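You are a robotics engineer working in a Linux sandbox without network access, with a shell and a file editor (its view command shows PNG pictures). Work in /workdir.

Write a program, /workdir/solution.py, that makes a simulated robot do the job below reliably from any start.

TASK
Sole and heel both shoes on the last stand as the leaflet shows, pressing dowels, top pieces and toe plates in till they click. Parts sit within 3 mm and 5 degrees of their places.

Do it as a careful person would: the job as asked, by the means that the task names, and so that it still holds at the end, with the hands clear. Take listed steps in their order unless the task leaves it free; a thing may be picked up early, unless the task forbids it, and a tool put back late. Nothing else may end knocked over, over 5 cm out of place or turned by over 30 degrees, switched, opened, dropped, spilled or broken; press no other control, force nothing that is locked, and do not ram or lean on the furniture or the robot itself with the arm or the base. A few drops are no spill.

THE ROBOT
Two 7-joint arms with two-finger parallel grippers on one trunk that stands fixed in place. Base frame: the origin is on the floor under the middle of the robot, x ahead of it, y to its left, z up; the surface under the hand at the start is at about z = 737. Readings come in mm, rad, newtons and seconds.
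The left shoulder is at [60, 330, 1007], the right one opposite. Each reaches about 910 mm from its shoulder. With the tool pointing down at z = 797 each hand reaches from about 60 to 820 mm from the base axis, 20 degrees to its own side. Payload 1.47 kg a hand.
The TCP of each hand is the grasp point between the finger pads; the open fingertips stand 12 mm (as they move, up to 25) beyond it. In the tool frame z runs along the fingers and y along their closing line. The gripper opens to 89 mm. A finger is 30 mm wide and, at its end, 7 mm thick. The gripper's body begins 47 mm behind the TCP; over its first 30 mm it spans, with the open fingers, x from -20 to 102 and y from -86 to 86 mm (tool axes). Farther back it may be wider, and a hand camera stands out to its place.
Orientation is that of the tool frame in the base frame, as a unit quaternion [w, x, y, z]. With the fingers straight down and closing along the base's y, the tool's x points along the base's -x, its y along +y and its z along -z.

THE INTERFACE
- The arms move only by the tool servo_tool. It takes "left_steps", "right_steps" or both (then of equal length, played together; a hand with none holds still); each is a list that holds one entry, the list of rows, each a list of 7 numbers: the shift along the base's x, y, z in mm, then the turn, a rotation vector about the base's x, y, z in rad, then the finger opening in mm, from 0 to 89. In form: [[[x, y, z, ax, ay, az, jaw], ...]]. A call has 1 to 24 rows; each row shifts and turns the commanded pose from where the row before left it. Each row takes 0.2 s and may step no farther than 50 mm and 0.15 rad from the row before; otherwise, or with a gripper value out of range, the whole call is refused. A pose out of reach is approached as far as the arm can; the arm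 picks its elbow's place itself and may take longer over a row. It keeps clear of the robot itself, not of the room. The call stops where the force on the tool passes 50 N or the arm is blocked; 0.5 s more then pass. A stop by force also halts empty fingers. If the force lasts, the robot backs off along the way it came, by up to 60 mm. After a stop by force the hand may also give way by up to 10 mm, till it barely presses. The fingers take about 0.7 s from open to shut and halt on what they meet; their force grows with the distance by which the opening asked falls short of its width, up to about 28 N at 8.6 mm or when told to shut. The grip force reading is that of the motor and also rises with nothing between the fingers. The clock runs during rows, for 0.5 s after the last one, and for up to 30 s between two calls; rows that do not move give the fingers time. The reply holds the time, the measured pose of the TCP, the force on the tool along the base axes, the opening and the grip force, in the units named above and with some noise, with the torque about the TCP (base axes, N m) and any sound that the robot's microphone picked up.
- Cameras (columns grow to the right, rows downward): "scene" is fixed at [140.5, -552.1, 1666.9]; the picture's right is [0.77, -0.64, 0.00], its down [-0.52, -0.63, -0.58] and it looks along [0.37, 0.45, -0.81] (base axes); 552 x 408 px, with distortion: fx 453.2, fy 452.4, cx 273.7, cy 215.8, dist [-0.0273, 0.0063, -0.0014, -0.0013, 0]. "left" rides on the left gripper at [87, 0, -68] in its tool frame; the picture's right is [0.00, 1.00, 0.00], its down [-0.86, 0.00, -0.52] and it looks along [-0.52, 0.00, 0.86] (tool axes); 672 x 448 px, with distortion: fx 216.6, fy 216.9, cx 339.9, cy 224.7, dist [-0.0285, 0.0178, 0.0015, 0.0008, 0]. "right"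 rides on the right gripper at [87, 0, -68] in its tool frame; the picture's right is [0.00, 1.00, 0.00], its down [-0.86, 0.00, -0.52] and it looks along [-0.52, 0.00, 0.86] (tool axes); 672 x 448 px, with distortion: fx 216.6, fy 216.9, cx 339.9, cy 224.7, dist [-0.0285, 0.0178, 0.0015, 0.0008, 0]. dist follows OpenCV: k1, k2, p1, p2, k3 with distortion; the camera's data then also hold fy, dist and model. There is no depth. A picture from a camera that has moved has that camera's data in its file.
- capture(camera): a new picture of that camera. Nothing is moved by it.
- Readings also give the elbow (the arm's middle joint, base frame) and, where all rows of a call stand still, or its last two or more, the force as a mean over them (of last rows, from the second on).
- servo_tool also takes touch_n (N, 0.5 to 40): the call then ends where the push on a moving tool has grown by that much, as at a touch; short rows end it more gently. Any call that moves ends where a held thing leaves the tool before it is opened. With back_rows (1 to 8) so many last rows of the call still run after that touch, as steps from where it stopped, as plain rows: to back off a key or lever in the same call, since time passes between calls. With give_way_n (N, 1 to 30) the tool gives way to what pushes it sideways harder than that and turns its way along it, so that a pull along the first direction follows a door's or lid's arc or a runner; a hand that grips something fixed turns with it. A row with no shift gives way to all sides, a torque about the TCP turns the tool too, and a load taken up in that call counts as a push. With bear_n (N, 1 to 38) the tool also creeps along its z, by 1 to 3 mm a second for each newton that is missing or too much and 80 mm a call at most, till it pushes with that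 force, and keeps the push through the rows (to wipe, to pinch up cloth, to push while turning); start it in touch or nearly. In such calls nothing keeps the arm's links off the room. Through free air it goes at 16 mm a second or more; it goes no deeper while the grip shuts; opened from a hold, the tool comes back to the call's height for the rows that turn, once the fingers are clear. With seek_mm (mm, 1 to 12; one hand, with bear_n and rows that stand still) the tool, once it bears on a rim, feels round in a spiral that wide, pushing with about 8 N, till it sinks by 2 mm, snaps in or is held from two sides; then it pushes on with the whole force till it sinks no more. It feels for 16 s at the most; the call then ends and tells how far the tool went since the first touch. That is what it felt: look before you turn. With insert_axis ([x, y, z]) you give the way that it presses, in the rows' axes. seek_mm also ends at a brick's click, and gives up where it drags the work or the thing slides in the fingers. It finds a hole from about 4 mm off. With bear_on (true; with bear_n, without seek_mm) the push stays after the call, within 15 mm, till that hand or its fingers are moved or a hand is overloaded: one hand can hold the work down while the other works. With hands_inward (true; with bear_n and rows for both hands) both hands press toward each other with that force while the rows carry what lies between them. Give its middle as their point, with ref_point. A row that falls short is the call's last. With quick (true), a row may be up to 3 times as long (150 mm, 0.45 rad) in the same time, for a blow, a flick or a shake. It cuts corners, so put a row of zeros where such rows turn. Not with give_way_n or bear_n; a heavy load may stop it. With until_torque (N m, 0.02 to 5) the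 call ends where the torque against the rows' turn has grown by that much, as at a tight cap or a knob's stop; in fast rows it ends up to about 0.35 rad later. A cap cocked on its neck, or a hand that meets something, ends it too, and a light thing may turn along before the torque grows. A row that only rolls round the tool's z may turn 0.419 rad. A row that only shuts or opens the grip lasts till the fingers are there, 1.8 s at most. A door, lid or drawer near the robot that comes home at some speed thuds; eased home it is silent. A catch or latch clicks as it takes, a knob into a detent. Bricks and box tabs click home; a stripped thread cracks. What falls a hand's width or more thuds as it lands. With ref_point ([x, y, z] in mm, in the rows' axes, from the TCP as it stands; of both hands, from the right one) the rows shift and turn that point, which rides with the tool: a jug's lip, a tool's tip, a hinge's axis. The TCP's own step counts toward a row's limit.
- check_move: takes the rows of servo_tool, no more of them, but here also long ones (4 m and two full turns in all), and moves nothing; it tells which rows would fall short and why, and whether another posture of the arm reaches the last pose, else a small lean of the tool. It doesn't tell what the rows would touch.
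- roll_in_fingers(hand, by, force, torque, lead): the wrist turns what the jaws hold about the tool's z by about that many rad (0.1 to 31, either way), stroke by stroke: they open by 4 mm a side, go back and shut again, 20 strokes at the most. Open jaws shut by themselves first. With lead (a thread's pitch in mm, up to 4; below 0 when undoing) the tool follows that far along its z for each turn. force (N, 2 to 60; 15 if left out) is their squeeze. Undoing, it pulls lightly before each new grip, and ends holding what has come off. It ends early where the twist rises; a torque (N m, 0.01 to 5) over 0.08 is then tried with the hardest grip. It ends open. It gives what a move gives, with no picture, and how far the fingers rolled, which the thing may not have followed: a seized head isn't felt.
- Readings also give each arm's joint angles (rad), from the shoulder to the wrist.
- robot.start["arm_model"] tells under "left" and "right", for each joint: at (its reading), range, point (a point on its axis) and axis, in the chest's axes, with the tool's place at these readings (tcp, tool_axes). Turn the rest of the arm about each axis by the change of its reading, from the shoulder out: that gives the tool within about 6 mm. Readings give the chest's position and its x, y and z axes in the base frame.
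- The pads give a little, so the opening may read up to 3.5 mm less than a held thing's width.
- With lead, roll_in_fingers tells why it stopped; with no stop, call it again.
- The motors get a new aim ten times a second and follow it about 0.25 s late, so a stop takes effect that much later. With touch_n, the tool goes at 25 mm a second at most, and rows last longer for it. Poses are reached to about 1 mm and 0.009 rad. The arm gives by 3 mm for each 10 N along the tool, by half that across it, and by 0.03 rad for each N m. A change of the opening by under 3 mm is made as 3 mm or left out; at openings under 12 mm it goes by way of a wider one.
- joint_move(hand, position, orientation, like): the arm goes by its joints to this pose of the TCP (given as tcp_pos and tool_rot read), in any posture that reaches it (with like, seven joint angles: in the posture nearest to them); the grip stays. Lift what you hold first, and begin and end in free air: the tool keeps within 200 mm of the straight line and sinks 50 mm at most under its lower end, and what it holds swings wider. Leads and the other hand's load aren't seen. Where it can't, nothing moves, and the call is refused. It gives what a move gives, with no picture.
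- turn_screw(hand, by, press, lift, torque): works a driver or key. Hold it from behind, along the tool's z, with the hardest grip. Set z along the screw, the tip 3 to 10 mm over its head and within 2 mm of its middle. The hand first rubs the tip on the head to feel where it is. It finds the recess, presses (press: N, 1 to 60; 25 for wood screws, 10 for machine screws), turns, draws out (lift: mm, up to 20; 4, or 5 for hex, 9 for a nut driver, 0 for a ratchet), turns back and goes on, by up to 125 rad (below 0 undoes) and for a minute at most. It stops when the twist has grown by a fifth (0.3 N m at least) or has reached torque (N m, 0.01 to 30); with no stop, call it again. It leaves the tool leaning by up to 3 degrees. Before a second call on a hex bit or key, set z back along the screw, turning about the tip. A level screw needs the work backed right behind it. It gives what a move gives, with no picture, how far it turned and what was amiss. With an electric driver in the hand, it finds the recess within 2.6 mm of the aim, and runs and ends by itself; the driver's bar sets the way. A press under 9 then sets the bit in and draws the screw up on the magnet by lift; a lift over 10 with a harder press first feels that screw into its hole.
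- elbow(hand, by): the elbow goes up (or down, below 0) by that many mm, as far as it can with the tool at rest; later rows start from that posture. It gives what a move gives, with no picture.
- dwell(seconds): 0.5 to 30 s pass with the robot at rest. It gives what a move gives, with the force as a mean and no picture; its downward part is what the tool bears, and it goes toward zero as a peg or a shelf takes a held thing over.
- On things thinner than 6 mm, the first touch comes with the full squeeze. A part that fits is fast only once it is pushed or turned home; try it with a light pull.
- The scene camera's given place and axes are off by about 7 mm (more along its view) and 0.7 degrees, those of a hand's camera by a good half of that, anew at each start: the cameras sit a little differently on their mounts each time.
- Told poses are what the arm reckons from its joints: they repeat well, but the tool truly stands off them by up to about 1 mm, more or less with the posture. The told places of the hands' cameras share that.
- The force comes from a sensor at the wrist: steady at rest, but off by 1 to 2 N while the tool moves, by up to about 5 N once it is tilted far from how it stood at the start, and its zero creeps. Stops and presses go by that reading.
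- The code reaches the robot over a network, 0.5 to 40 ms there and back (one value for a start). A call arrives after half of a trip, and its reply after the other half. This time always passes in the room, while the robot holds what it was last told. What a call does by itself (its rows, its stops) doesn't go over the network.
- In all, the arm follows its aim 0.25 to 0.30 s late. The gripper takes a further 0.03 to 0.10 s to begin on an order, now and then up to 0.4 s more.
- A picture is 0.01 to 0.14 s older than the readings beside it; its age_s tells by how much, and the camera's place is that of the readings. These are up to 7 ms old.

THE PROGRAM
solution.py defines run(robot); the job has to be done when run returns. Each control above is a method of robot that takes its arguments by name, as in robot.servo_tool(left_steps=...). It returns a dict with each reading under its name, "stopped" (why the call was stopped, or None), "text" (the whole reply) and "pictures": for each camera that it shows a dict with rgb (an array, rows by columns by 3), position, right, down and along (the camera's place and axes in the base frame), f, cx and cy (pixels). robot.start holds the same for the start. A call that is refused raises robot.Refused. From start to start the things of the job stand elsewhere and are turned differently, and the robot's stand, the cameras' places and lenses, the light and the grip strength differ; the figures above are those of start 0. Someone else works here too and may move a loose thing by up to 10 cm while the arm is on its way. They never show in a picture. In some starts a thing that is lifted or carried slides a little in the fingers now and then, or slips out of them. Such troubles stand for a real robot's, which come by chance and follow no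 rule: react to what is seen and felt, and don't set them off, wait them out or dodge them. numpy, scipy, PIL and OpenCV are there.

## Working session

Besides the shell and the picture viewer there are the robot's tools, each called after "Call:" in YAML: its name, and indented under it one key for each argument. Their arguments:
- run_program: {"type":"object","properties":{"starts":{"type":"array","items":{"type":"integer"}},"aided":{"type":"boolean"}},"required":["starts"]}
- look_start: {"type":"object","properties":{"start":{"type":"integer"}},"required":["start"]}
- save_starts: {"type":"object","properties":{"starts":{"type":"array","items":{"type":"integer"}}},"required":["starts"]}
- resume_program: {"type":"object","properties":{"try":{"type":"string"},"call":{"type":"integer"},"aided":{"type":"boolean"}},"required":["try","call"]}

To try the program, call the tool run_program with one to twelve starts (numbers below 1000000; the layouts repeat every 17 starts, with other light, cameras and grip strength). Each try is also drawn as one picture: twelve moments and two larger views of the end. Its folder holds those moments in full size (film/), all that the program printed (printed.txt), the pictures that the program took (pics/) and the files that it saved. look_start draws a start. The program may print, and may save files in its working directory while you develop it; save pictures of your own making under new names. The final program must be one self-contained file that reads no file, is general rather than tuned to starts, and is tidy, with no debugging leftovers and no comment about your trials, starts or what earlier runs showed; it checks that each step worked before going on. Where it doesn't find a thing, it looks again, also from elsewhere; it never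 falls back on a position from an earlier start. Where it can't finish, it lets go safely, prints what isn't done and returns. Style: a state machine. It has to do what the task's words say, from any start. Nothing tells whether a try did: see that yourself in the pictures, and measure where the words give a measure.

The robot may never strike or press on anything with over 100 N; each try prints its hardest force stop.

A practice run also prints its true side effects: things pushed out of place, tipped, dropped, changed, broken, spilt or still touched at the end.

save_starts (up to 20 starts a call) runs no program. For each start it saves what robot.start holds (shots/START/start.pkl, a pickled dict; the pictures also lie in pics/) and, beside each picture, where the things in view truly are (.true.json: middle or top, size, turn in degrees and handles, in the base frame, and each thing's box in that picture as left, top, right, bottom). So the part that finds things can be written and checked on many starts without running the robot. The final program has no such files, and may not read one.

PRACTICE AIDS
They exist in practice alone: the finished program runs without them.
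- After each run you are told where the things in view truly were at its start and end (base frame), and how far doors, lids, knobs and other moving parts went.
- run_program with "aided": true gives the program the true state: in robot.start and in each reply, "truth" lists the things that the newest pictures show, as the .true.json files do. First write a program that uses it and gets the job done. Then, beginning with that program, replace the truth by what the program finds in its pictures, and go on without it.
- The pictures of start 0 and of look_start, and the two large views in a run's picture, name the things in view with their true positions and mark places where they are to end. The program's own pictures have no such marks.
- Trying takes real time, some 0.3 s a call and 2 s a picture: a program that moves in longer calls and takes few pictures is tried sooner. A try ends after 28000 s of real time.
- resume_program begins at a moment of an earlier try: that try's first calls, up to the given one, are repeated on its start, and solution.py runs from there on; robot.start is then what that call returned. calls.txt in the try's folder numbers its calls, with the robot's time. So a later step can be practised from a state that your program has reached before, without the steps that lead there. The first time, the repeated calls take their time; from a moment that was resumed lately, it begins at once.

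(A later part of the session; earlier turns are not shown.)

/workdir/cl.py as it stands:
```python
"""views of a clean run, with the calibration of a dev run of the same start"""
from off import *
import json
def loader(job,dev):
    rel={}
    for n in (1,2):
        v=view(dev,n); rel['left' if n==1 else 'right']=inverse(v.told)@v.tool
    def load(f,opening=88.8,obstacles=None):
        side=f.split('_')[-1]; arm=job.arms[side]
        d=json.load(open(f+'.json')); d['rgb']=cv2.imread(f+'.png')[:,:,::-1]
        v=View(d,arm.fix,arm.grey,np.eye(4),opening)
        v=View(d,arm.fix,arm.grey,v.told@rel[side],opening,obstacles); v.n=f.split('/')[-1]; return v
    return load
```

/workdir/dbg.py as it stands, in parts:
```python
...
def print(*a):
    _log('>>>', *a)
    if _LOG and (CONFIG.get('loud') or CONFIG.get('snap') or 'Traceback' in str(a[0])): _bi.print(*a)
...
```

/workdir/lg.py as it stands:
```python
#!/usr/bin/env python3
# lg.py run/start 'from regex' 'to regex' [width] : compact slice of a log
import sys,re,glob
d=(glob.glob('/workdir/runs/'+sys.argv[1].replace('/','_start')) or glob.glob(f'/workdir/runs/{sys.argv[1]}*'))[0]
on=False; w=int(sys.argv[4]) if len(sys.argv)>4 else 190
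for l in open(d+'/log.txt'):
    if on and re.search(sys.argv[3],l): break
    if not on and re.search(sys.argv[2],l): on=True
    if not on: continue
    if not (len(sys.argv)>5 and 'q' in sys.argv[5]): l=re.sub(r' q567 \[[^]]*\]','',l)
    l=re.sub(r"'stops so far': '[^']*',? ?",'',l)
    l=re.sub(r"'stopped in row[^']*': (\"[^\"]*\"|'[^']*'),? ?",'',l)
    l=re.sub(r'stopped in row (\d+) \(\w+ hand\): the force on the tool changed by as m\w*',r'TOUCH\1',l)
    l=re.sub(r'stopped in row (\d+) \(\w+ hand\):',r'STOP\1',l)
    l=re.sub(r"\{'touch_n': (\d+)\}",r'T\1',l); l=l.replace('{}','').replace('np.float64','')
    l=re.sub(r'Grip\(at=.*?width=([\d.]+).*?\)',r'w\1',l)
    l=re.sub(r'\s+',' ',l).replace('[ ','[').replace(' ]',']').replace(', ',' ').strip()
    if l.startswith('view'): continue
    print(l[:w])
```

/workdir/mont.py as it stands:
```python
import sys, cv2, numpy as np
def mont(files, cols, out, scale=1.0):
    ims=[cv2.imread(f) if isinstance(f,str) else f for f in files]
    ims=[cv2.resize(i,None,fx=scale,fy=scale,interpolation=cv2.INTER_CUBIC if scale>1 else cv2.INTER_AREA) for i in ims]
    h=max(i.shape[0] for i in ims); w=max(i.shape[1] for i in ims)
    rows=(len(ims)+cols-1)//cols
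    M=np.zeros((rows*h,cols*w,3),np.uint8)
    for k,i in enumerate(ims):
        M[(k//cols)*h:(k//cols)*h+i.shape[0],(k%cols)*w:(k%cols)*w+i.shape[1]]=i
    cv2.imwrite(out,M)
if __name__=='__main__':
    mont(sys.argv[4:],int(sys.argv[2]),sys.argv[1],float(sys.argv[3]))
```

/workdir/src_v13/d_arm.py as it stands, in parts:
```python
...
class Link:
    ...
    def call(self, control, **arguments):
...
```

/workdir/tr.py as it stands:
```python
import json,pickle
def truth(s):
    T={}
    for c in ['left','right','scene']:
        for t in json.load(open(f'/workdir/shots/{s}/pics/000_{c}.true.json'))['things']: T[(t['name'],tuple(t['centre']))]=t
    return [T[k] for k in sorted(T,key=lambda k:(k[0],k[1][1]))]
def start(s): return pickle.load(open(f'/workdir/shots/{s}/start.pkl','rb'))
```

```bash
cd /workdir && sed -n 1,94p src/e_bench.py; echo ...; sed -n 196,473p src/e_bench.py
```

```text
# ---------------------------------------------------------------- the bench, and planning on it

LEANS = (0, 8, -8, 16, -16, 24, -24, 32, -32, 40, -40, 48, -48, 56, -56)
LOOKOUTS = ((-45, 55, -55), (-45, -55, -55), (0, 55, -70), (0, -55, -70), (-60, 0, -90), (0, 0, -70))

# How the tool sits on a grip: at the part's underside or not, turned about its z, leaning about
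# the closing line, and rolled so that one finger reaches deeper than the other.
Manner = namedtuple("Manner", "under turn lean roll", defaults=[0])
# An arm's grip on a part, with the tool's pose in the part's axes.
Take = namedtuple("Take", "arm grip manner tool")
# A way to move a part: a take, the opening with which to come and go, and the part's pose where
# it is picked and where it is put.
Hold = namedtuple("Hold", "cost part arm grip manner tool opening pick put")
# Where a part of some shape may lie, and from how far to look there.
Lead = namedtuple("Lead", "shape point distance")


class Part:
    def __init__(self, shape, pose):
        self.shape, self.pose = shape, pose

    @property
    def centre(self):
        return self.shape.centre(self.pose)


def shoe_on(stand, side):
    return stand @ frame(y=-MIRROR[side] * SHOE_SPACING / 2)


class Bench:
    """Where things are, as far as they have been seen."""

    def __init__(self, stand):
        self.stand, self.leaflet, self.mats = stand, None, {}
        self.loose, self.fitted, self.leads = [], [], []

    @property
    def level(self):
        return self.stand[2, 3] - SHOE_HEIGHT

    def beside(self, side):
        """The middle of the bench's top on one side of the stand."""
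        return self.stand @ frame(120, -MIRROR[side] * 290, -SHOE_HEIGHT)

    def boxes(self):
        foot = self.stand @ frame(z=-SHOE_HEIGHT)
        boxes = [box(foot, *corners) for corners in ROOM_BLOCKS]
        for side in MIRROR:
            shoe = shoe_on(self.stand, side)
            boxes += sole_boxes(shoe, MIRROR[side], 32)
            boxes += [box(shoe, (x0, -y, -10), (x1, y, -depth)) for x0, x1, y, depth in SHOE_BLOCKS]
        for side, mat in self.mats.items():
            boxes += [box(mat, (x0, MIRROR[side] * y0, -20), (x1, MIRROR[side] * y1, z))
                      for x0, x1, y0, y1, z in MAT_BLOCKS]
        if self.leaflet is not None:
            boxes.append(box(self.leaflet, LEAFLET.low - 12 * UP, LEAFLET.high))
        return boxes + [b for part in self.fitted for b in part.shape.boxes(part.pose)]

    def fixtures(self):
        return Obstacles(self.boxes())

    def obstacles(self, but=None):
        return Obstacles(self.boxes() + [b for part in self.loose if part is not but
                                         for b in part.shape.boxes(part.pose)])

    def landmarks(self):
        """All the things whose outlines are known."""
        return (self.loose + self.fitted + [Part(SHOES[side], shoe_on(self.stand, side)) for side in MIRROR]
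                + [Part(MAT, mat @ frame(z=MAT.thick)) for mat in self.mats.values()]
                + [Part(FOOT, self.stand @ frame(z=FOOT.thick - SHOE_HEIGHT))])

    def neighbours(self, part):
        """The loose sheets that lie close by a part, the nearest first."""
        gaps = {other: Obstacles(other.shape.boxes(other.pose)).distance(apply(part.pose, part.shape.cloud)).min()
                for other in self.loose if other is not part and isinstance(other.shape, Sheet)}
        return sorted((other for other in gaps if gaps[other] < 35), key=gaps.get)

    def free_spots(self, part, blocked):
        """The nearest poses on the open bench in which a part may be laid, out of another one's way."""

        def free(pose):
            points = apply(pose, shape.cloud)
            return (norm(points - blocked.centre).min() > blocked.shape.radius + 40
                    and apply(inverse(self.stand), points)[:, 0].min() > -50
                    and obstacles.distance(points + 30 * UP).min() > 29.5)

        shape, obstacles = part.shape, self.obstacles()
        spots = apply(self.stand, grid(range(0, 400, 30), range(-540, 541, 30), (-SHOE_HEIGHT,)))
        poses = (shape.lying(frame(*spot), yaw_of(part.pose) + yaw, 0)
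                 for spot in sorted(spots, key=lambda spot: norm(spot - part.centre)) for yaw in (0, -90, 90))
        return list(itertools.islice(filter(free, poses), 40))

    def by_colour(self, shape, views, near, radius):
...


def clearance(arm, tool, opening, obstacles, load=None):
    """The least gap between the obstacles and the hand with its load (points in the tool's axes)."""
    middles, radii = arm.balls(tool, opening)
    gap = (obstacles.distance(middles) - radii).min()
    return gap if load is None else min(gap, obstacles.distance(apply(tool, load)).min())


def room_to_grip(arm, tool, grip, opening, obstacles):
    return min(clearance(arm, shifted(tool, 2.5 * UP), jaw, obstacles) for jaw in (opening, grip.width))


def route(arm, goal, obstacles, load):
    """The lowest way to the goal that clears the obstacles, and whether it is a tight one."""

    def gaps(poses):
        """The positions along a path, and the room that the hand has at each."""
        path = [blend(a, b, share) for a, b in zip(poses, poses[1:])
                for share in np.linspace(0, 1, int(norm(b[:3, 3] - a[:3, 3]) / 15) + 2)[1:]]
        room = [min(clearance(arm, pose, opening, obstacles, load), arm.leeway(pose)) for pose in path]
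        return np.array(path)[:, :3, 3], np.array(room)

    def margin(poses, wanted=14):
        """How much room is to spare along a path; less is wanted near its ends."""
        positions, room = gaps(poses)
        near_ends = np.min(end_room.clip(max=6) - 2 + 0.08 * norm(positions[:, None] - ends), 1)
        return np.min(room - near_ends.clip(max=wanted))

    def way_out(pose):
        """The pose, or the nearest one beside or behind it, from which the hand can rise."""
        ways = [-pose[:3, 2]] + [apply(frame(yaw=yaw), (1, 0, 0.05)) for yaw in range(0, 360, 45)]
        choices = []
        for shift in [0] + [far * way for far in (25, 55, 90, 140) for way in ways]:
            beside = arm.within_reach(shifted(pose, shift)) if choices else pose
            choices.append((margin([pose, beside, raised(beside, pose[2, 3] + 200)], 5), beside))
            if choices[-1][0] >= 0:
                break
        return max(choices, key=lambda choice: choice[0])[1]

    def raised(pose, z):
        return arm.within_reach(shifted(pose, max(z - pose[2, 3], 0) * UP))

    start, opening = arm.tool, arm.jaw if load is None else arm.opening
    first, last = start, goal
    ends, end_room = (values[[0, -1]] for values in gaps([start, start, goal]))
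    best = arm.sweep(start, goal)
    spare = margin([start] + best)
    if spare < 0:
        first, last = way_out(start), way_out(goal)
        for z in max(start[2, 3], goal[2, 3]) + np.arange(0, 230, 25):
            over = raised(first, z)
            path = [first, over] + arm.sweep(over, raised(last, z)) + [last, goal]
            room = margin([start] + path)
            if room > min(spare + 1.5, 0):
                best, spare = path, room
            if spare >= 0 or z > arm.shoulder[2] + 60:
                break
    return best, first is not start or last is not goal or gaps([start] + best)[1].min() < 4


def way_to_lift(arm, part, bench):
    """The poses by which to lift a gripped part: straight up, unless something hangs over it."""

    def room(poses):
        drawn, lifted = poses
        path = [blend(drawn, lifted, share) for share in (0.15, 0.3, 0.45, 0.6, 0.8, 1)]
        caught = above and Obstacles(above).distance(np.concatenate([apply(pose, load) for pose in path])).min() < 0
        hand = [clearance(arm, pose, arm.opening, obstacles) for pose in poses]
        return min(2, hand[1], hand[0] + 4 if drawn is not tool else 2) - 4 * bool(caught)

    tool, obstacles = arm.tool, bench.obstacles(part)
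    load = apply(inverse(tool) @ part.pose, part.shape.cloud)
    above = [b for other in bench.loose if other.centre[2] > part.centre[2] + 4 for b in other.shape.boxes(other.pose)]
    way = unit(np.cross(UP, tool[:3, 1]))
    starts = [tool] + [shifted(tool, far * way + UP) for far in (12, -12, 24, -24, 36, -36, 50, -50)]
    lifts, least = [(0, 30), (15, 18), (30, 6)], (0, 15 if part.shape is TOE_PLATE else 8)
    return max(([drawn, arm.within_reach(shifted(drawn @ frame(z=-back), up * UP))]
                for drawn in starts for back, up in lifts + [least] * (drawn is tool)), key=room)


def open_side(point, obstacles):
    """The direction, as near the vertical as may be, from which what is round a point is in sight."""
    points = point + grid((-25, 0, 25), (-25, 0, 25), (14,))
    directions = [apply(frame(yaw=yaw, pitch=lean), UP) for lean in (0, 20, 35, 50) for yaw in range(0, 360, 45)]
    return min(directions, key=lambda direction: np.sum(obstacles.free_share(point + 180 * direction, points) < 1))


def viewpoint(arm, point, eye, obstacles):
    """The easiest pose of the tool in which its camera looks at a point from about eye."""
    choices = []
    for yaw, off, lift in itertools.product(range(0, 360, 30), (10, 25, 40), (0, 50, 100)):
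        tool = frame(yaw=yaw) @ DOWN
        sight = apply(tool @ frame(pitch=-off), UP)
        tool = turned(tool, swing(sight, point - eye - lift * UP), np.zeros(3))
        wanted = shifted(tool, eye + lift * UP - apply(tool, CAMERA))
        tool = arm.within_reach(wanted)
        cost = (arm.strain(tool) + 0.5 * (2 * abs(off - 25) + lift + norm(tool[:3, 3] - wanted[:3, 3]))
                + 0.3 * (180 - tilt_of(tool)) + 0.05 * abs(arm.twist(tool) - arm.twist(arm.tool)))
        choices.append((cost, tool))
    for cost, tool in sorted(choices, key=lambda c: c[0]):
        if cost < np.inf and clearance(arm, tool, WIDE_OPEN, obstacles) > 20:
            return tool
    return None


def lookout(hold, obstacles):
    """A free pose of the tool beside a hold, from which the part is in sight, if there is one."""
    arm, points = hold.arm, apply(hold.pick, hold.part.shape.inner)
    for room, shift in itertools.product((10, 4), LOOKOUTS):
        tool = arm.within_reach(hold.pick @ hold.tool @ frame(*shift))
        if (arm.strain(tool) < np.inf and clearance(arm, tool, hold.opening, obstacles) > room
                and np.mean(obstacles.free_share(apply(tool, CAMERA), points) > 0.9) > 0.7):
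            return tool
    return None


def standoff(hold, pose, obstacles):
    """The tool's pose from which to come to a hold: behind it, and a little aside where that gives room."""
    tools = (hold.arm.within_reach(pose @ hold.tool @ frame(x, y, -hold.grip.bite - 14))
             for x, y in np.r_[[(0, 0)], 4 * COMPASS[::2], 8 * COMPASS])
    return max(tools, key=lambda tool: min(clearance(hold.arm, tool, hold.opening, obstacles), 0))


@functools.lru_cache(maxsize=None)
def tool_on(shape, grip, manner):
    """The tool's pose in a part's axes for a grip."""
    rotation = frame(pitch=manner.lean) @ DOWN
    pad = apply(rotation, grid(np.arange(-15, 15.1), (0,), tip_reach(grip.width) - np.arange(0, 38, 0.5)))
    depth = pad[:, 2].min() + grip.bite - pad[:, 2]
    middle = pad[(depth > 0) & (depth < shape.thick), 0].mean()
    face = frame(*grip.at, pitch=grip.pitch) @ (shape.overturn if manner.under else frame())
    sunk = abs(np.sin(np.radians(manner.roll))) * grip.width / 2
    return (face @ frame(z=-sunk, yaw=grip.yaw - 90 + manner.turn, roll=manner.roll)
            @ shifted(rotation, [-middle, 0, -grip.bite - pad[:, 2].min()]))


def takes_by(grips, arms, part, rolls=(0,)):
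    """All the ways in which the tools can sit on these grips of a part."""
    under = all(tilt_of(part.pose @ twin) > 110 for twin in part.shape.twins)
    manners = [Manner(under, *angles) for angles in itertools.product((0, 180), LEANS, rolls)]
    return [Take(arm, grip, manner, tool_on(part.shape, grip, manner))
            for arm, grip, manner in itertools.product(arms, grips, manners)]


def makeshift_takes(arms, part, obstacles):
    """Takes of a part that lies in a tight place: good enough to move it, but not to fit it."""
    points = apply(part.pose, part.shape.cloud)

    def pinch(yaw, lean, roll, aside, bite):
        """The tool's pose, and the line between the two points of contact in its axes."""
        attitude = frame(yaw=yaw, roll=roll) @ frame(pitch=lean) @ DOWN
        local = points @ attitude[:3, :3]
        a, b = (np.average(local, 0, np.exp(5 * (y - y.max()))) for y in (-local[:, 1], local[:, 1]))
        depth = max(a[2], b[2]) + bite - tip_reach(min(b[1] - a[1], WIDE_OPEN))
        return attitude @ frame((a[0] + b[0]) / 2 + aside, (a[1] + b[1]) / 2, depth), b - a

    def trouble(x, arm):
        tool, line = pinch(*x)
        posture, skew = arm.posture(tool), angle_between(line, np.array([0, 1, 0]))
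        gap = min(clearance(arm, shifted(tool, 2.5 * UP), min(line[1] + more, WIDE_OPEN), obstacles)
                  for more in (0, 13))
        excess = (3 - gap, 3 * (posture.stretch - FULL_STRETCH + 0.5), 22 - posture.bend, line[1] - 72,
                  abs(posture.twist) - 150, 15 - posture.berth, 0.5 * (skew - 25), abs(x[3]) + abs(line[0]) / 2 - 13.5)
        return 10 * np.maximum(excess, 0).sum() + 0.5 * skew + abs(x - [0, 0, 0, 0, 4]) @ [0, 0.3, 0.5, 0.7, 3]

    bounds = np.array([(-270, 270), (-60, 60), (-15, 15), (-13, 13), (2.5, 8)])
    tries = grid(range(-180, 180, 10), range(-45, 46, 15), (0,), (-12, 0, 12), (3,)).reshape(12, -1, 5)
    for arm in arms:
        key = functools.partial(trouble, arm=arm)
        for x in sorted((min(sector, key=key) for sector in tries), key=key)[:6]:
            simplex = np.r_[[x], x - np.diag(np.where(x > bounds.mean(1), 1, -1) * [5, 7, 3, 4, 1])]
            best = minimize(trouble, x, (arm,), "Nelder-Mead", bounds=bounds,
                            options={"maxfev": 350, "initial_simplex": simplex})
            tool, line = pinch(*best.x)
            if best.fun < 100:
                grip = Grip(None, round(best.x[0] % 360 / 45), 0, line[1], 6.0, best.fun)
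                yield Take(arm, grip, Manner(False, 0, 0), inverse(part.pose) @ tool)


def ways_to_hold(takes, part, obstacles, puts):
    """The ways to bring a part, by one of the takes, to one of the poses puts."""

    def easiest(poses, opening):
        choices = [(np.inf, None)]
        for pose in (pose @ twin for pose in poses for twin in (shape.twins if grip.width else [frame()])):
            tilt = 180 - tilt_of(pose @ tool)
            strain = arm.strain(pose @ tool) if tilt < 66 else np.inf
            if strain == np.inf:
                continue
            gap = room_to_grip(arm, pose @ tool, grip, opening, obstacles)
            if gap > -1.5:
                room = clearance(arm, pose @ tool @ frame(z=-14), opening, obstacles)
                slant = angle_between(apply(pose @ tool, CAMERA) - shape.centre(pose), UP)
                choices.append((strain + 0.3 * tilt + max(0, 10 - 10 * gap, 25 - 120 * gap) + 4 * max(0, 8 - room)
                                + 0.6 * max(0, slant - 55), pose))
        return min(choices, key=lambda choice: choice[0])

    shape = part.shape
    for arm, grip, manner, tool in takes:
        for spare, risk in ((8 if shape in SOLES.values() else 13, 0), (6, 30)):
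            opening = grip.width + spare
            pick_cost, pick = easiest([part.pose], opening)
            if pick is not None:
                break
        put_cost, put = easiest([] if pick is None else puts, opening)
        if put is not None:
            cost = (grip.cost + risk + 0.6 * abs(manner.lean) + 3 * abs(manner.roll) + pick_cost + put_cost
                    + 0.1 * abs(part.centre[1] - put[1, 3])
                    + 0.08 * (abs(part.centre[1] - arm.shoulder[1]) + abs(put[1, 3] - arm.shoulder[1])))
            yield Hold(cost, part, arm, grip, manner, tool, opening, pick, put)


def cost_to_fit(arms, part, obstacles, entry):
    holds = ways_to_hold(takes_by(part.shape.grips, arms, part), part, obstacles, [entry])
    return min((hold.cost for hold in holds), default=np.inf)


def stopovers(arms, part, obstacles, entry, spots):
    """The poses in which to set a part down on one of the spots, so that it is then easier to fit."""
    shape = part.shape
    rest, *others = {TOE_PLATE: (49, 62, 75), DOWEL: (90,)}.get(
        shape, (0, 70, -70) if tilt_of(part.pose) > 90 else (0,))
    choices = []
    for spot in spots:
        costs = [cost_to_fit(arms, Part(shape, shape.lying(spot, yaw, rest)), obstacles, entry)
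                 for yaw in range(-15, 330, 30)]
        choices += zip(np.maximum(costs, np.roll(costs, -1)), itertools.repeat(spot), range(0, 360, 30))
    limit = min(min(cost for cost, _, _ in choices) + 45, cost_to_fit(arms, part, obstacles, entry) - 20)
    return [shifted(shape.lying(spot, yaw, pitch), 8 * (shape is TOE_PLATE) * UP)
            for cost, spot, yaw in choices if cost < limit for pitch in (rest, *others)]


def pushes(arms, part, way):
    """The takes by which shut fingers stand behind a part, to push it along a level way."""

    def foremost(points, way):
        return np.average(points, 0, np.exp(points @ way - np.max(points @ way)))

    points = apply(part.pose, part.shape.cloud)
    off_line = abs((points - part.centre) @ np.cross(UP, way))
    rear = foremost(points[off_line < off_line.min() + 16], -way)
    floor = points[norm((points - rear)[:, :2]) < 25, 2].min() - 1.5
    leans = [(0, 0), *itertools.product((20, 40, 60), range(0, 360, 45))]
    for (lean, toward), spin in itertools.product(leans, range(0, 360, 45)):
        attitude = frame(yaw=np.degrees(np.arctan2(way[1], way[0])) + toward, pitch=lean) @ DOWN @ frame(yaw=spin)
        finger = apply(attitude, grid((-15, 15), (-7, 7), tip_reach(0) - np.arange(0, 40, 2)))
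        lowest = finger[:, 2].min()
        front = foremost(finger[finger[:, 2] < lowest + min(np.ptp(points[:, 2]), 12) + 2], way)
        tool = shifted(attitude, np.r_[(rear - 2.5 * way - front)[:2], floor - lowest])
        grip = Grip(None, tuple(way.round(1)), lean, 0.0, 8.0, 10 * bool(spin % 90))
        yield from (Take(arm, grip, Manner(False, 0, 0), inverse(part.pose) @ tool) for arm in arms)


def ways_to_slide(arms, part, bench, entry):
    """The ways to push a part out of a tight place, to where it is easy to take."""

    def gap(pose):
        return obstacles.distance(apply(pose, shape.cloud) + 3 * UP).min()

    def free(pose):
        return gap(pose) > min(gap(part.pose), 0) - 1.5 and apply(inverse(bench.stand), shape.centre(pose))[0] > -50

    def easy(pose):
        return cost_to_fit(arms, Part(shape, pose), obstacles, entry if shape in SOLES.values() else pose) < 130

    shape, obstacles = part.shape, bench.obstacles(part)
    needless = 300 * easy(part.pose)
    for yaw in np.arange(0, 360, 45) + yaw_of(part.pose if isinstance(shape, Sheet) else bench.stand):
        way = frame(yaw=yaw)[:3, 0]
        path = list(itertools.takewhile(free, (shifted(part.pose, far * way) for far in range(10, 141, 10))))
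        for goal in itertools.islice(filter(easy, path[3::2]), 1):
            for hold in ways_to_hold(pushes(arms, part, way), part, obstacles, [goal]):
                tools = (shifted(blend(part.pose, goal, share) @ hold.tool, 2.5 * UP) for share in (0.25, 0.5, 0.75))
                if all(clearance(hold.arm, tool, 0, obstacles) > -0.5 for tool in tools):
                    yield hold._replace(cost=hold.cost + needless + 0.4 * shape.apart(part.pose, goal))
```

```bash
cd /workdir && ./lg.py 066_start100 '== plan \[1\]' '== search \[1\] shank left call 12' 190 | grep -v "fit mat\|== find\|== rec" | head -64; python3 off.py 2 1.2 066_start100:17 066_start100:27 066_start100:28 066_start100:29-
```

```text
== plan [1] shank left call 86 real 189
== approach [1] shank left call 86 real 211
plan left cost 123 w66.9209546694392 (False 0 0 0) pick [433.4 -120.13 774.39] yaw -99.1 tilt 180.0 put [548.67 152.5 904.15] yaw -11.4 tilt 180.0
>>> HOLD l 123 67 (0 0 0 0) via set down
#87 t196 l 21 [-71.82 -102.81 -86.92] j80 -> [386.6 -66.2 829.4] F [0.2 -0.2 -0.2] o 79.6 g 0.0 E-11/44/442
fit shank v[23] q0.96 s1.00 [435.32 -106.54 758.94] yaw 1.7 tilt 0.3 d [-0.01 1.46 -1.43] [-0.22 -0.14 -0.15]
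>>> tight
#89 t202 l 13 [46.67 -52.32 -36.4] j80 T10 -> [433.1 -118.9 793.5] F [0.0 0.2 -0.2] o 79.6 g 0.1 E-16/56/508
fit shank v[23 24] q0.93 s1.00 [434.95 -107.21 759.94] yaw 1.9 tilt 5.1 d [-0.4 -0.51 1.] [5.32 0.72 0.23]
fit shank v[23 24] q0.81 s1.00 [434.84 -106.78 759.86] yaw 1.7 tilt 0.0 d [-0.09 0.27 -0.08] [0.02 0.02 -0.27]
== grasp [1] shank left call 90 real 232
#91 t204 l 6 [-0. -1.79 -20.46] j80 T5 -> [433.5 -121.6 774.5] F [-0.8 -0.1 2.6] o 80.0 g 0.7 E-16/52/529
#92 t205 l 3 [-0.2 0.64 -1.] j80 T5 -> [434.0 -120.4 774.0] F [-0.2 -0.2 3.3] o 80.0 g 0.7 E-16/53/527
#93 t206 l 3 [-0.5 -0.08 -0.7] j80 T5 -> [434.1 -120.1 774.0] F [0.4 0.0 4.2] o 80.4 g 0.8 E-16/53/526
#94 t207 l 3 [-0.56 -0.26 -0.7] j80 T5 -> [434.3 -120.4 774.0] F [0.7 0.1 4.8] o 80.4 g 2.0 E-16/52/529
#95 t208 l 3 [-0.68 -0.08 -0.7] j80 T5 -> [434.0 -120.4 773.9] F [1.1 0.6 5.2] o 80.8 g 2.6 E-16/52/528
#96 t211 l 8 [0. 0. 0.] j55 -> [436.1 -123.1 781.3] F [1.1 0.9 16.1] o 53.2 g 4.2 E-16/51/532
#97 t212 l 2 [0.03 -0.26 2.9] j55 -> [435.8 -123.1 781.5] F [1.6 0.1 12.5] o 52.8 g 2.3 E-16/50/532
#98 t217 l 15 [0. 0. 0.] j0 -> [435.6 -123.5 783.5] F [1.3 0.2 15.3] o 0.0 g 22.0 E-16/52/531
>>> Setback: the grip has missed
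#99 t223 l 21 [0. 0. 0.] j80 -> [435.4 -122.8 783.7] F [0.0 -0.2 0.1] o 80.0 g 0.1 E-16/52/531
#100 t225 l 4 [0. 0. 22.] j80 -> [431.2 -120.4 794.7] F [0.4 0.0 -0.2] o 80.0 g 0.0 E-16/51/530
== search [1] shank left call 100 real 324
>>> tight
#101 t246 l 24 [-30.7 280.15 232.3] j80 T10 -> [401.2 159.9 1026.7] F [0.1 -0.6 0.0] o 80.0 g 0.1 E5/21/412
#102 t258 l 18 [-30.7 280.15 0.] j80 T10 -> [371.1 440.5 1026.5] F [0.2 -0.4 -0.2] o 80.0 g 0.0 E-5/21/368
#103 t263 r 19 [55.74 302.54 -159.73] j89 -> [425.8 -137.9 867.8] F [0.5 0.3 0.6] o 88.8 g 0.0 E-3/14/307
#105 t268 r 24 [-18.11 31.36 0.61] j89 -> [407.3 -107.2 867.9] F [0.7 0.5 0.7] o 88.8 g 0.0 E2/9/307
#106 t269 r 1 [0. 0. 0.] j89 -> [407.3 -107.0 867.8] F [0.8 0.4 0.2] o 88.8 g 0.0 E2/9/306
locate top piece v[25 26] 2.1s [352.14 -258.54 774.82] yaw -0.4 tilt 0.0
locate shank v[25 26] 1.7s [444.3 -109.82 760.72] yaw 2.9 tilt 0.0
== plan [1] shank left call 107 real 356
== approach [1] shank left call 107 real 392
plan right cost 137 w66.90722720393688 (False 0 0 0) pick [442.57 -120.52 774.33] yaw 80.8 tilt 179.2 put [530.34 146.21 904.05] yaw 47.5 tilt 179.2
>>> HOLD r 137 67 (0 0 0 0) via set down
#108 t302 r 21 [82.29 -67.49 -39.13] j80 -> [489.0 -174.7 827.7] F [0.2 0.1 0.0] o 80.0 g 0.1 E-1/3/386
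fit shank v[27] q0.89 s0.90 [443.65 -110.32 758.98] yaw 3.0 tilt 0.0 d [-0.65 -0.5 -1.73] [-0.01 0.04 0.08]
>>> tight
#110 t306 r 7 [-47.09 53.39 -35.1] j80 T10 -> [441.7 -121.5 792.2] F [0.5 0.2 0.2] o 80.0 g 0.0 E-1/3/358
fit shank v[27 28] q0.79 s0.84 [443.99 -110.45 759.83] yaw 2.9 tilt 0.4 d [0.35 -0.14 0.85] [-0.36 -0.02 -0.02]
fit shank v[27 28] q0.79 s0.84 [444.02 -110.43 759.88] yaw 3.0 tilt 0.0 d [0.02 0.03 0.05] [-0. -0. 0.04]
== grasp [1] shank left call 111 real 413
#112 t308 r 6 [0.52 0.28 -18.87] j80 T5 -> [442.0 -121.0 773.5] F [0.2 0.4 0.4] o 80.0 g 0.1 E-1/4/357
#113 t311 r 8 [0. 0. 0.] j55 -> [442.8 -120.6 776.8] F [-0.9 0.6 6.4] o 68.0 g 26.7 E-1/4/359
#114 t312 r 4 [-0.01 -0.09 6.04] j55 -> [442.6 -121.0 779.4] F [0.0 0.7 0.1] o 68.0 g 26.8 E-1/4/358
#115 t316 r 15 [0. 0. 0.] j0 -> [442.6 -121.2 779.4] F [0.2 0.2 0.0] o 68.0 g 27.0 E-1/4/358
#116 t317 r 3 [0.3 0.03 7.87] j0 -> [442.4 -121.1 787.2] F [0.6 0.3 0.1] o 68.0 g 27.1 E-1/3/359
== carry [1] shank left call 116 real 455
== set_down [1] shank left call 116 real 455
>>> tight
#117 t328 r 24 [87.99 267.39 146.86] j0 T10 -> [450.5 -41.9 934.0] F [0.1 0.4 0.4] o 0.0 g 16.7 E-1/3/441 STOP11 the held thing left the tool; the comm {'heard': 'thud' }
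>>> Setback: STOP11 the held thing left the tool; the commanded pose is now the measured one
#118 t333 r 21 [0. 0. 0.] j80 -> [450.7 -41.9 934.2] F [0.1 0.3 0.4] o 79.6 g 0.0 E-1/3/442
#119 t334 r 4 [0. 0. 22.] j80 -> [450.2 -42.1 956.6] F [0.1 0.4 0.2] o 79.6 g 0.0 E-0/2/450
== search [1] shank left call 119 real 472
#120 t337 r 5 [-30.22 -19.81 4.77] j89 T10 -> [420.0 -62.1 960.8] F [0.2 0.7 0.9] o 88.4 g 0.0 E3/14/324
#122 t339 r 8 [-0.31 -6.31 -2.54] j89 -> [419.9 -68.4 958.7] F [0.3 0.5 0.7] o 88.4 g 0.0 E2/9/312
locate top piece v[29 30] 2.3s
locate shank v[29 30] 2.3s [462.21 35.67 877.3] yaw -0.7 tilt 12.2
```

View /workdir/v/a.png

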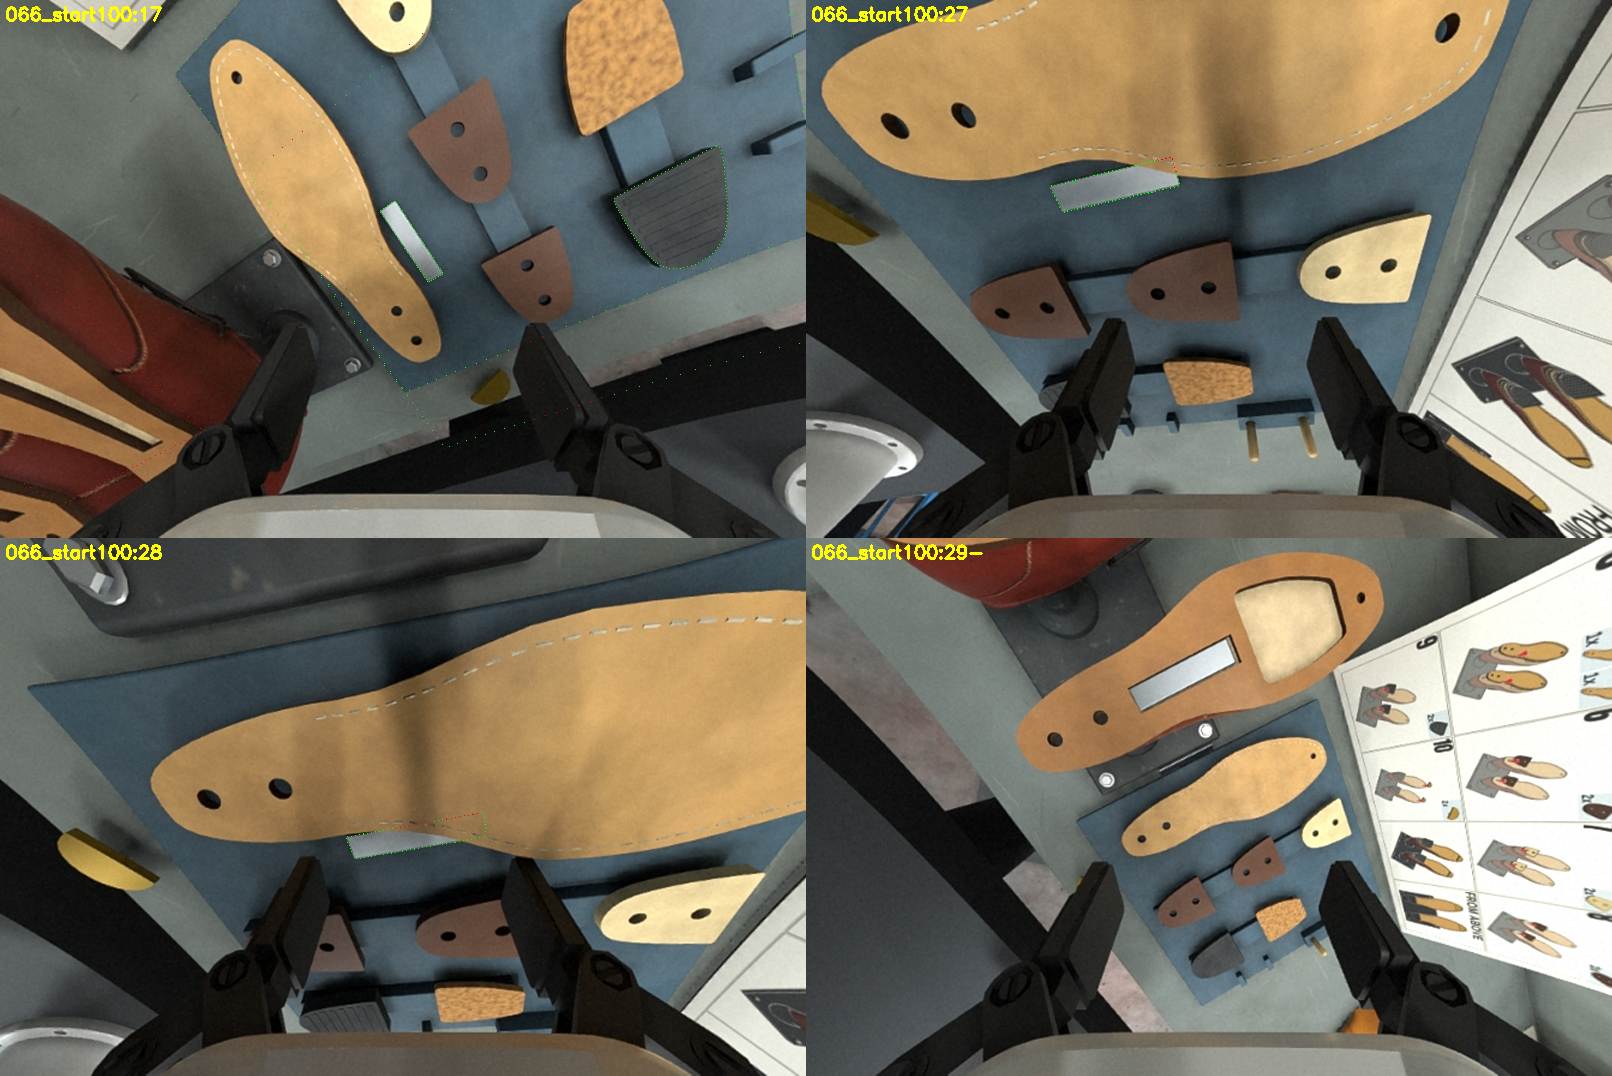

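```bash
cd /workdir && cat > t95.py <<'EOF'
import glob,re,numpy as np
from collections import Counter
C=Counter(); N=0
for f in sorted(glob.glob('runs/05[136]_*/log.txt')+glob.glob('runs/066_*/log.txt')+glob.glob('runs/043_*/log.txt')):
    L=open(f).read(); N+=1
    m=re.findall(r'calibrate \d.*\] \[([^\]]*)\] yaw (\S+)',L)[-1]; p=np.array(m[0].split(),float); a=np.radians(float(m[1]))
    for m in re.finditer(r'== approach \[(\d+)\] (.*) (left|right) call.*\n  plan .*pick \[([^\]]*)\].*put \[([^\]]*)\]',L):
        y=[(np.array(m[k].split(),float)-p)[:2]@[-np.sin(a),np.cos(a)] for k in (4,5)]
        if y[0]*y[1]<0 and abs(y[0])>40: C[m[2]]+=1; print(f[5:-8],m[1],m[2],np.round(y),end=' | ')
print(N,C)
EOF
python3 t95.py; grep -n "grey" src/*.py dbg.py off.py cl.py | cut -c1-170
```

```text
043_start42 10 dark lift [265. -60.] | 043_start42 15 dark lift [-318.   60.] | 043_start42 18 toe plate [527. -65.] | 043_start42 19 toe plate [-432.   55.] | 043_start44 18 toe plate [100. -64.] | 043_start44 19 toe plate [-481.   45.] | 043_start49 10 dark lift [279. -60.] | 043_start49 15 dark lift [-266.   60.] | 051_start51 18 toe plate [472. -64.] | 051_start51 19 toe plate [-448.   64.] | 051_start52 14 dark lift [273. -60.] | 051_start52 15 dark lift [-258.   60.] | 051_start55 18 toe plate [509. -64.] | 051_start55 19 toe plate [-506.   75.] | 051_start57 10 dark lift [274. -60.] | 051_start57 15 dark lift [-278.   60.] | 051_start57 18 toe plate [513. -64.] | 051_start58 14 dark lift [270. -60.] | 051_start58 15 dark lift [-286.   58.] | 051_start59 18 toe plate [529. -63.] | 051_start59 19 toe plate [-431.   57.] | 051_start61 18 toe plate [101. -63.] | 051_start61 19 toe plate [-481.   47.] | 051_start62 14 dark lift [278. -60.] | 051_start62 15 dark lift [-285.   58.]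 | 051_start62 18 toe plate [466. -64.] | 051_start62 18 toe plate [553. -68.] | 051_start62 18 toe plate [553. -67.] | 051_start62 18 toe plate [553. -67.] | 051_start62 18 toe plate [553. -67.] | 051_start62 18 toe plate [553. -53.] | 053_start66 10 dark lift [280. -60.] | 053_start66 15 dark lift [-266.   60.] | 053_start68 10 dark lift [267. -60.] | 053_start69 14 dark lift [273. -60.] | 053_start69 15 dark lift [-258.   60.] | 053_start74 10 dark lift [274. -60.] | 053_start74 15 dark lift [-270.   60.] | 053_start74 18 toe plate [512. -64.] | 056_start76 10 dark lift [265. -60.] | 056_start76 15 dark lift [-318.   60.] | 056_start76 18 toe plate [528. -64.] | 056_start76 19 toe plate [-431.   56.] | 056_start76 19 toe plate [-144.   64.] | 056_start78 5 dowel [455. -60.] | 056_start78 7 dowel [-385.   39.] | 056_start78 18 toe plate [100. -64.] | 056_start78 19 toe plate [-481.   46.] | 056_start78 19 toe plate [-491.   50.] | 056_start79 14 dark lift [265. -60.] | 056_start79 15 dark lift [-285.   58.] | 056_start83 10 dark lift [280. -60.] | 056_start83 15 dark lift [-266.   60.] | 056_start85 18 toe plate [470. -64.] | 056_start85 19 toe plate [-448.   63.] | 056_start91 10 dark lift [274. -60.] | 056_start91 15 dark lift [-278.   60.] | 056_start91 18 toe plate [513. -64.] | 066_start100 0 shank [430. -60.] | 066_start100 1 shank [-215.   58.] | 066_start100 1 shank [-216.   52.] | 066_start101 12 pale lift [-277.   60.] | 066_start101 13 pale lift [289. -60.] | 066_start101 16 top piece [-364.   60.] | 066_start101 17 top piece [412. -60.] | 066_start102 18 toe plate [471. -64.] | 066_start102 19 toe plate [-448.   65.] | 066_start103 14 dark lift [273. -60.] | 066_start103 15 dark lift [-258.   60.] | 066_start107 18 toe plate [115. -53.] | 066_start107 19 toe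 plate [-504.   61.] | 066_start108 10 dark lift [275. -60.] | 066_start108 15 dark lift [-278.   60.] | 066_start108 18 toe plate [513. -64.] | 066_start110 10 dark lift [264. -60.] | 066_start110 18 toe plate [528. -64.] | 066_start110 19 toe plate [-431.   55.] | 60 Counter({'toe plate': 36, 'dark lift': 32, 'shank': 3, 'dowel': 2, 'pale lift': 2, 'top piece': 2})
src/c_vision.py:15:    """The tone of the grey-green bench and walls, which fill most of a wide view."""
src/c_vision.py:18:    grey = (abs(tone[:, 0]) < 0.3) & (tone[:, 1] > 0) & (abs(tone[:, 2] - level) < 0.6)
src/c_vision.py:19:    return np.median(tone[grey] if grey.any() else tone, 0)
src/c_vision.py:57:    def __init__(self, picture, fix, grey, tool, opening, obstacles=None):
src/c_vision.py:59:        self.tone = tone_of(cv2.GaussianBlur(self.rgb, (0, 0), 0.7)) - grey
src/c_vision.py:214:    """Whether a toe plate's grey pin stands on the face that has this pose; None where one can't tell."""
src/d_arm.py:91:        self.grey = bench_tone(start["pictures"][side]["rgb"])
src/d_arm.py:291:        return View(picture, self.fix, self.grey, self.tool, self.opening, obstacles)
dbg.py:42:        _pk.dump(dict(picture=p, fix=self.fix, grey=self.grey, tool=self.tool, opening=self.opening, obstacles=obstacles and obstacles.__dict__, truth=_S.get('t
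off.py:13:    v=View(p,d['fix'],d['grey'],d['tool'],d['opening'],o); v.n=int(n); v.truth=d.get('truth'); return v
cl.py:11:        v=View(d,arm.fix,arm.grey,np.eye(4),opening)
cl.py:12:        v=View(d,arm.fix,arm.grey,v.told@rel[side],opening,obstacles); v.n=f.split('/')[-1]; return v
```

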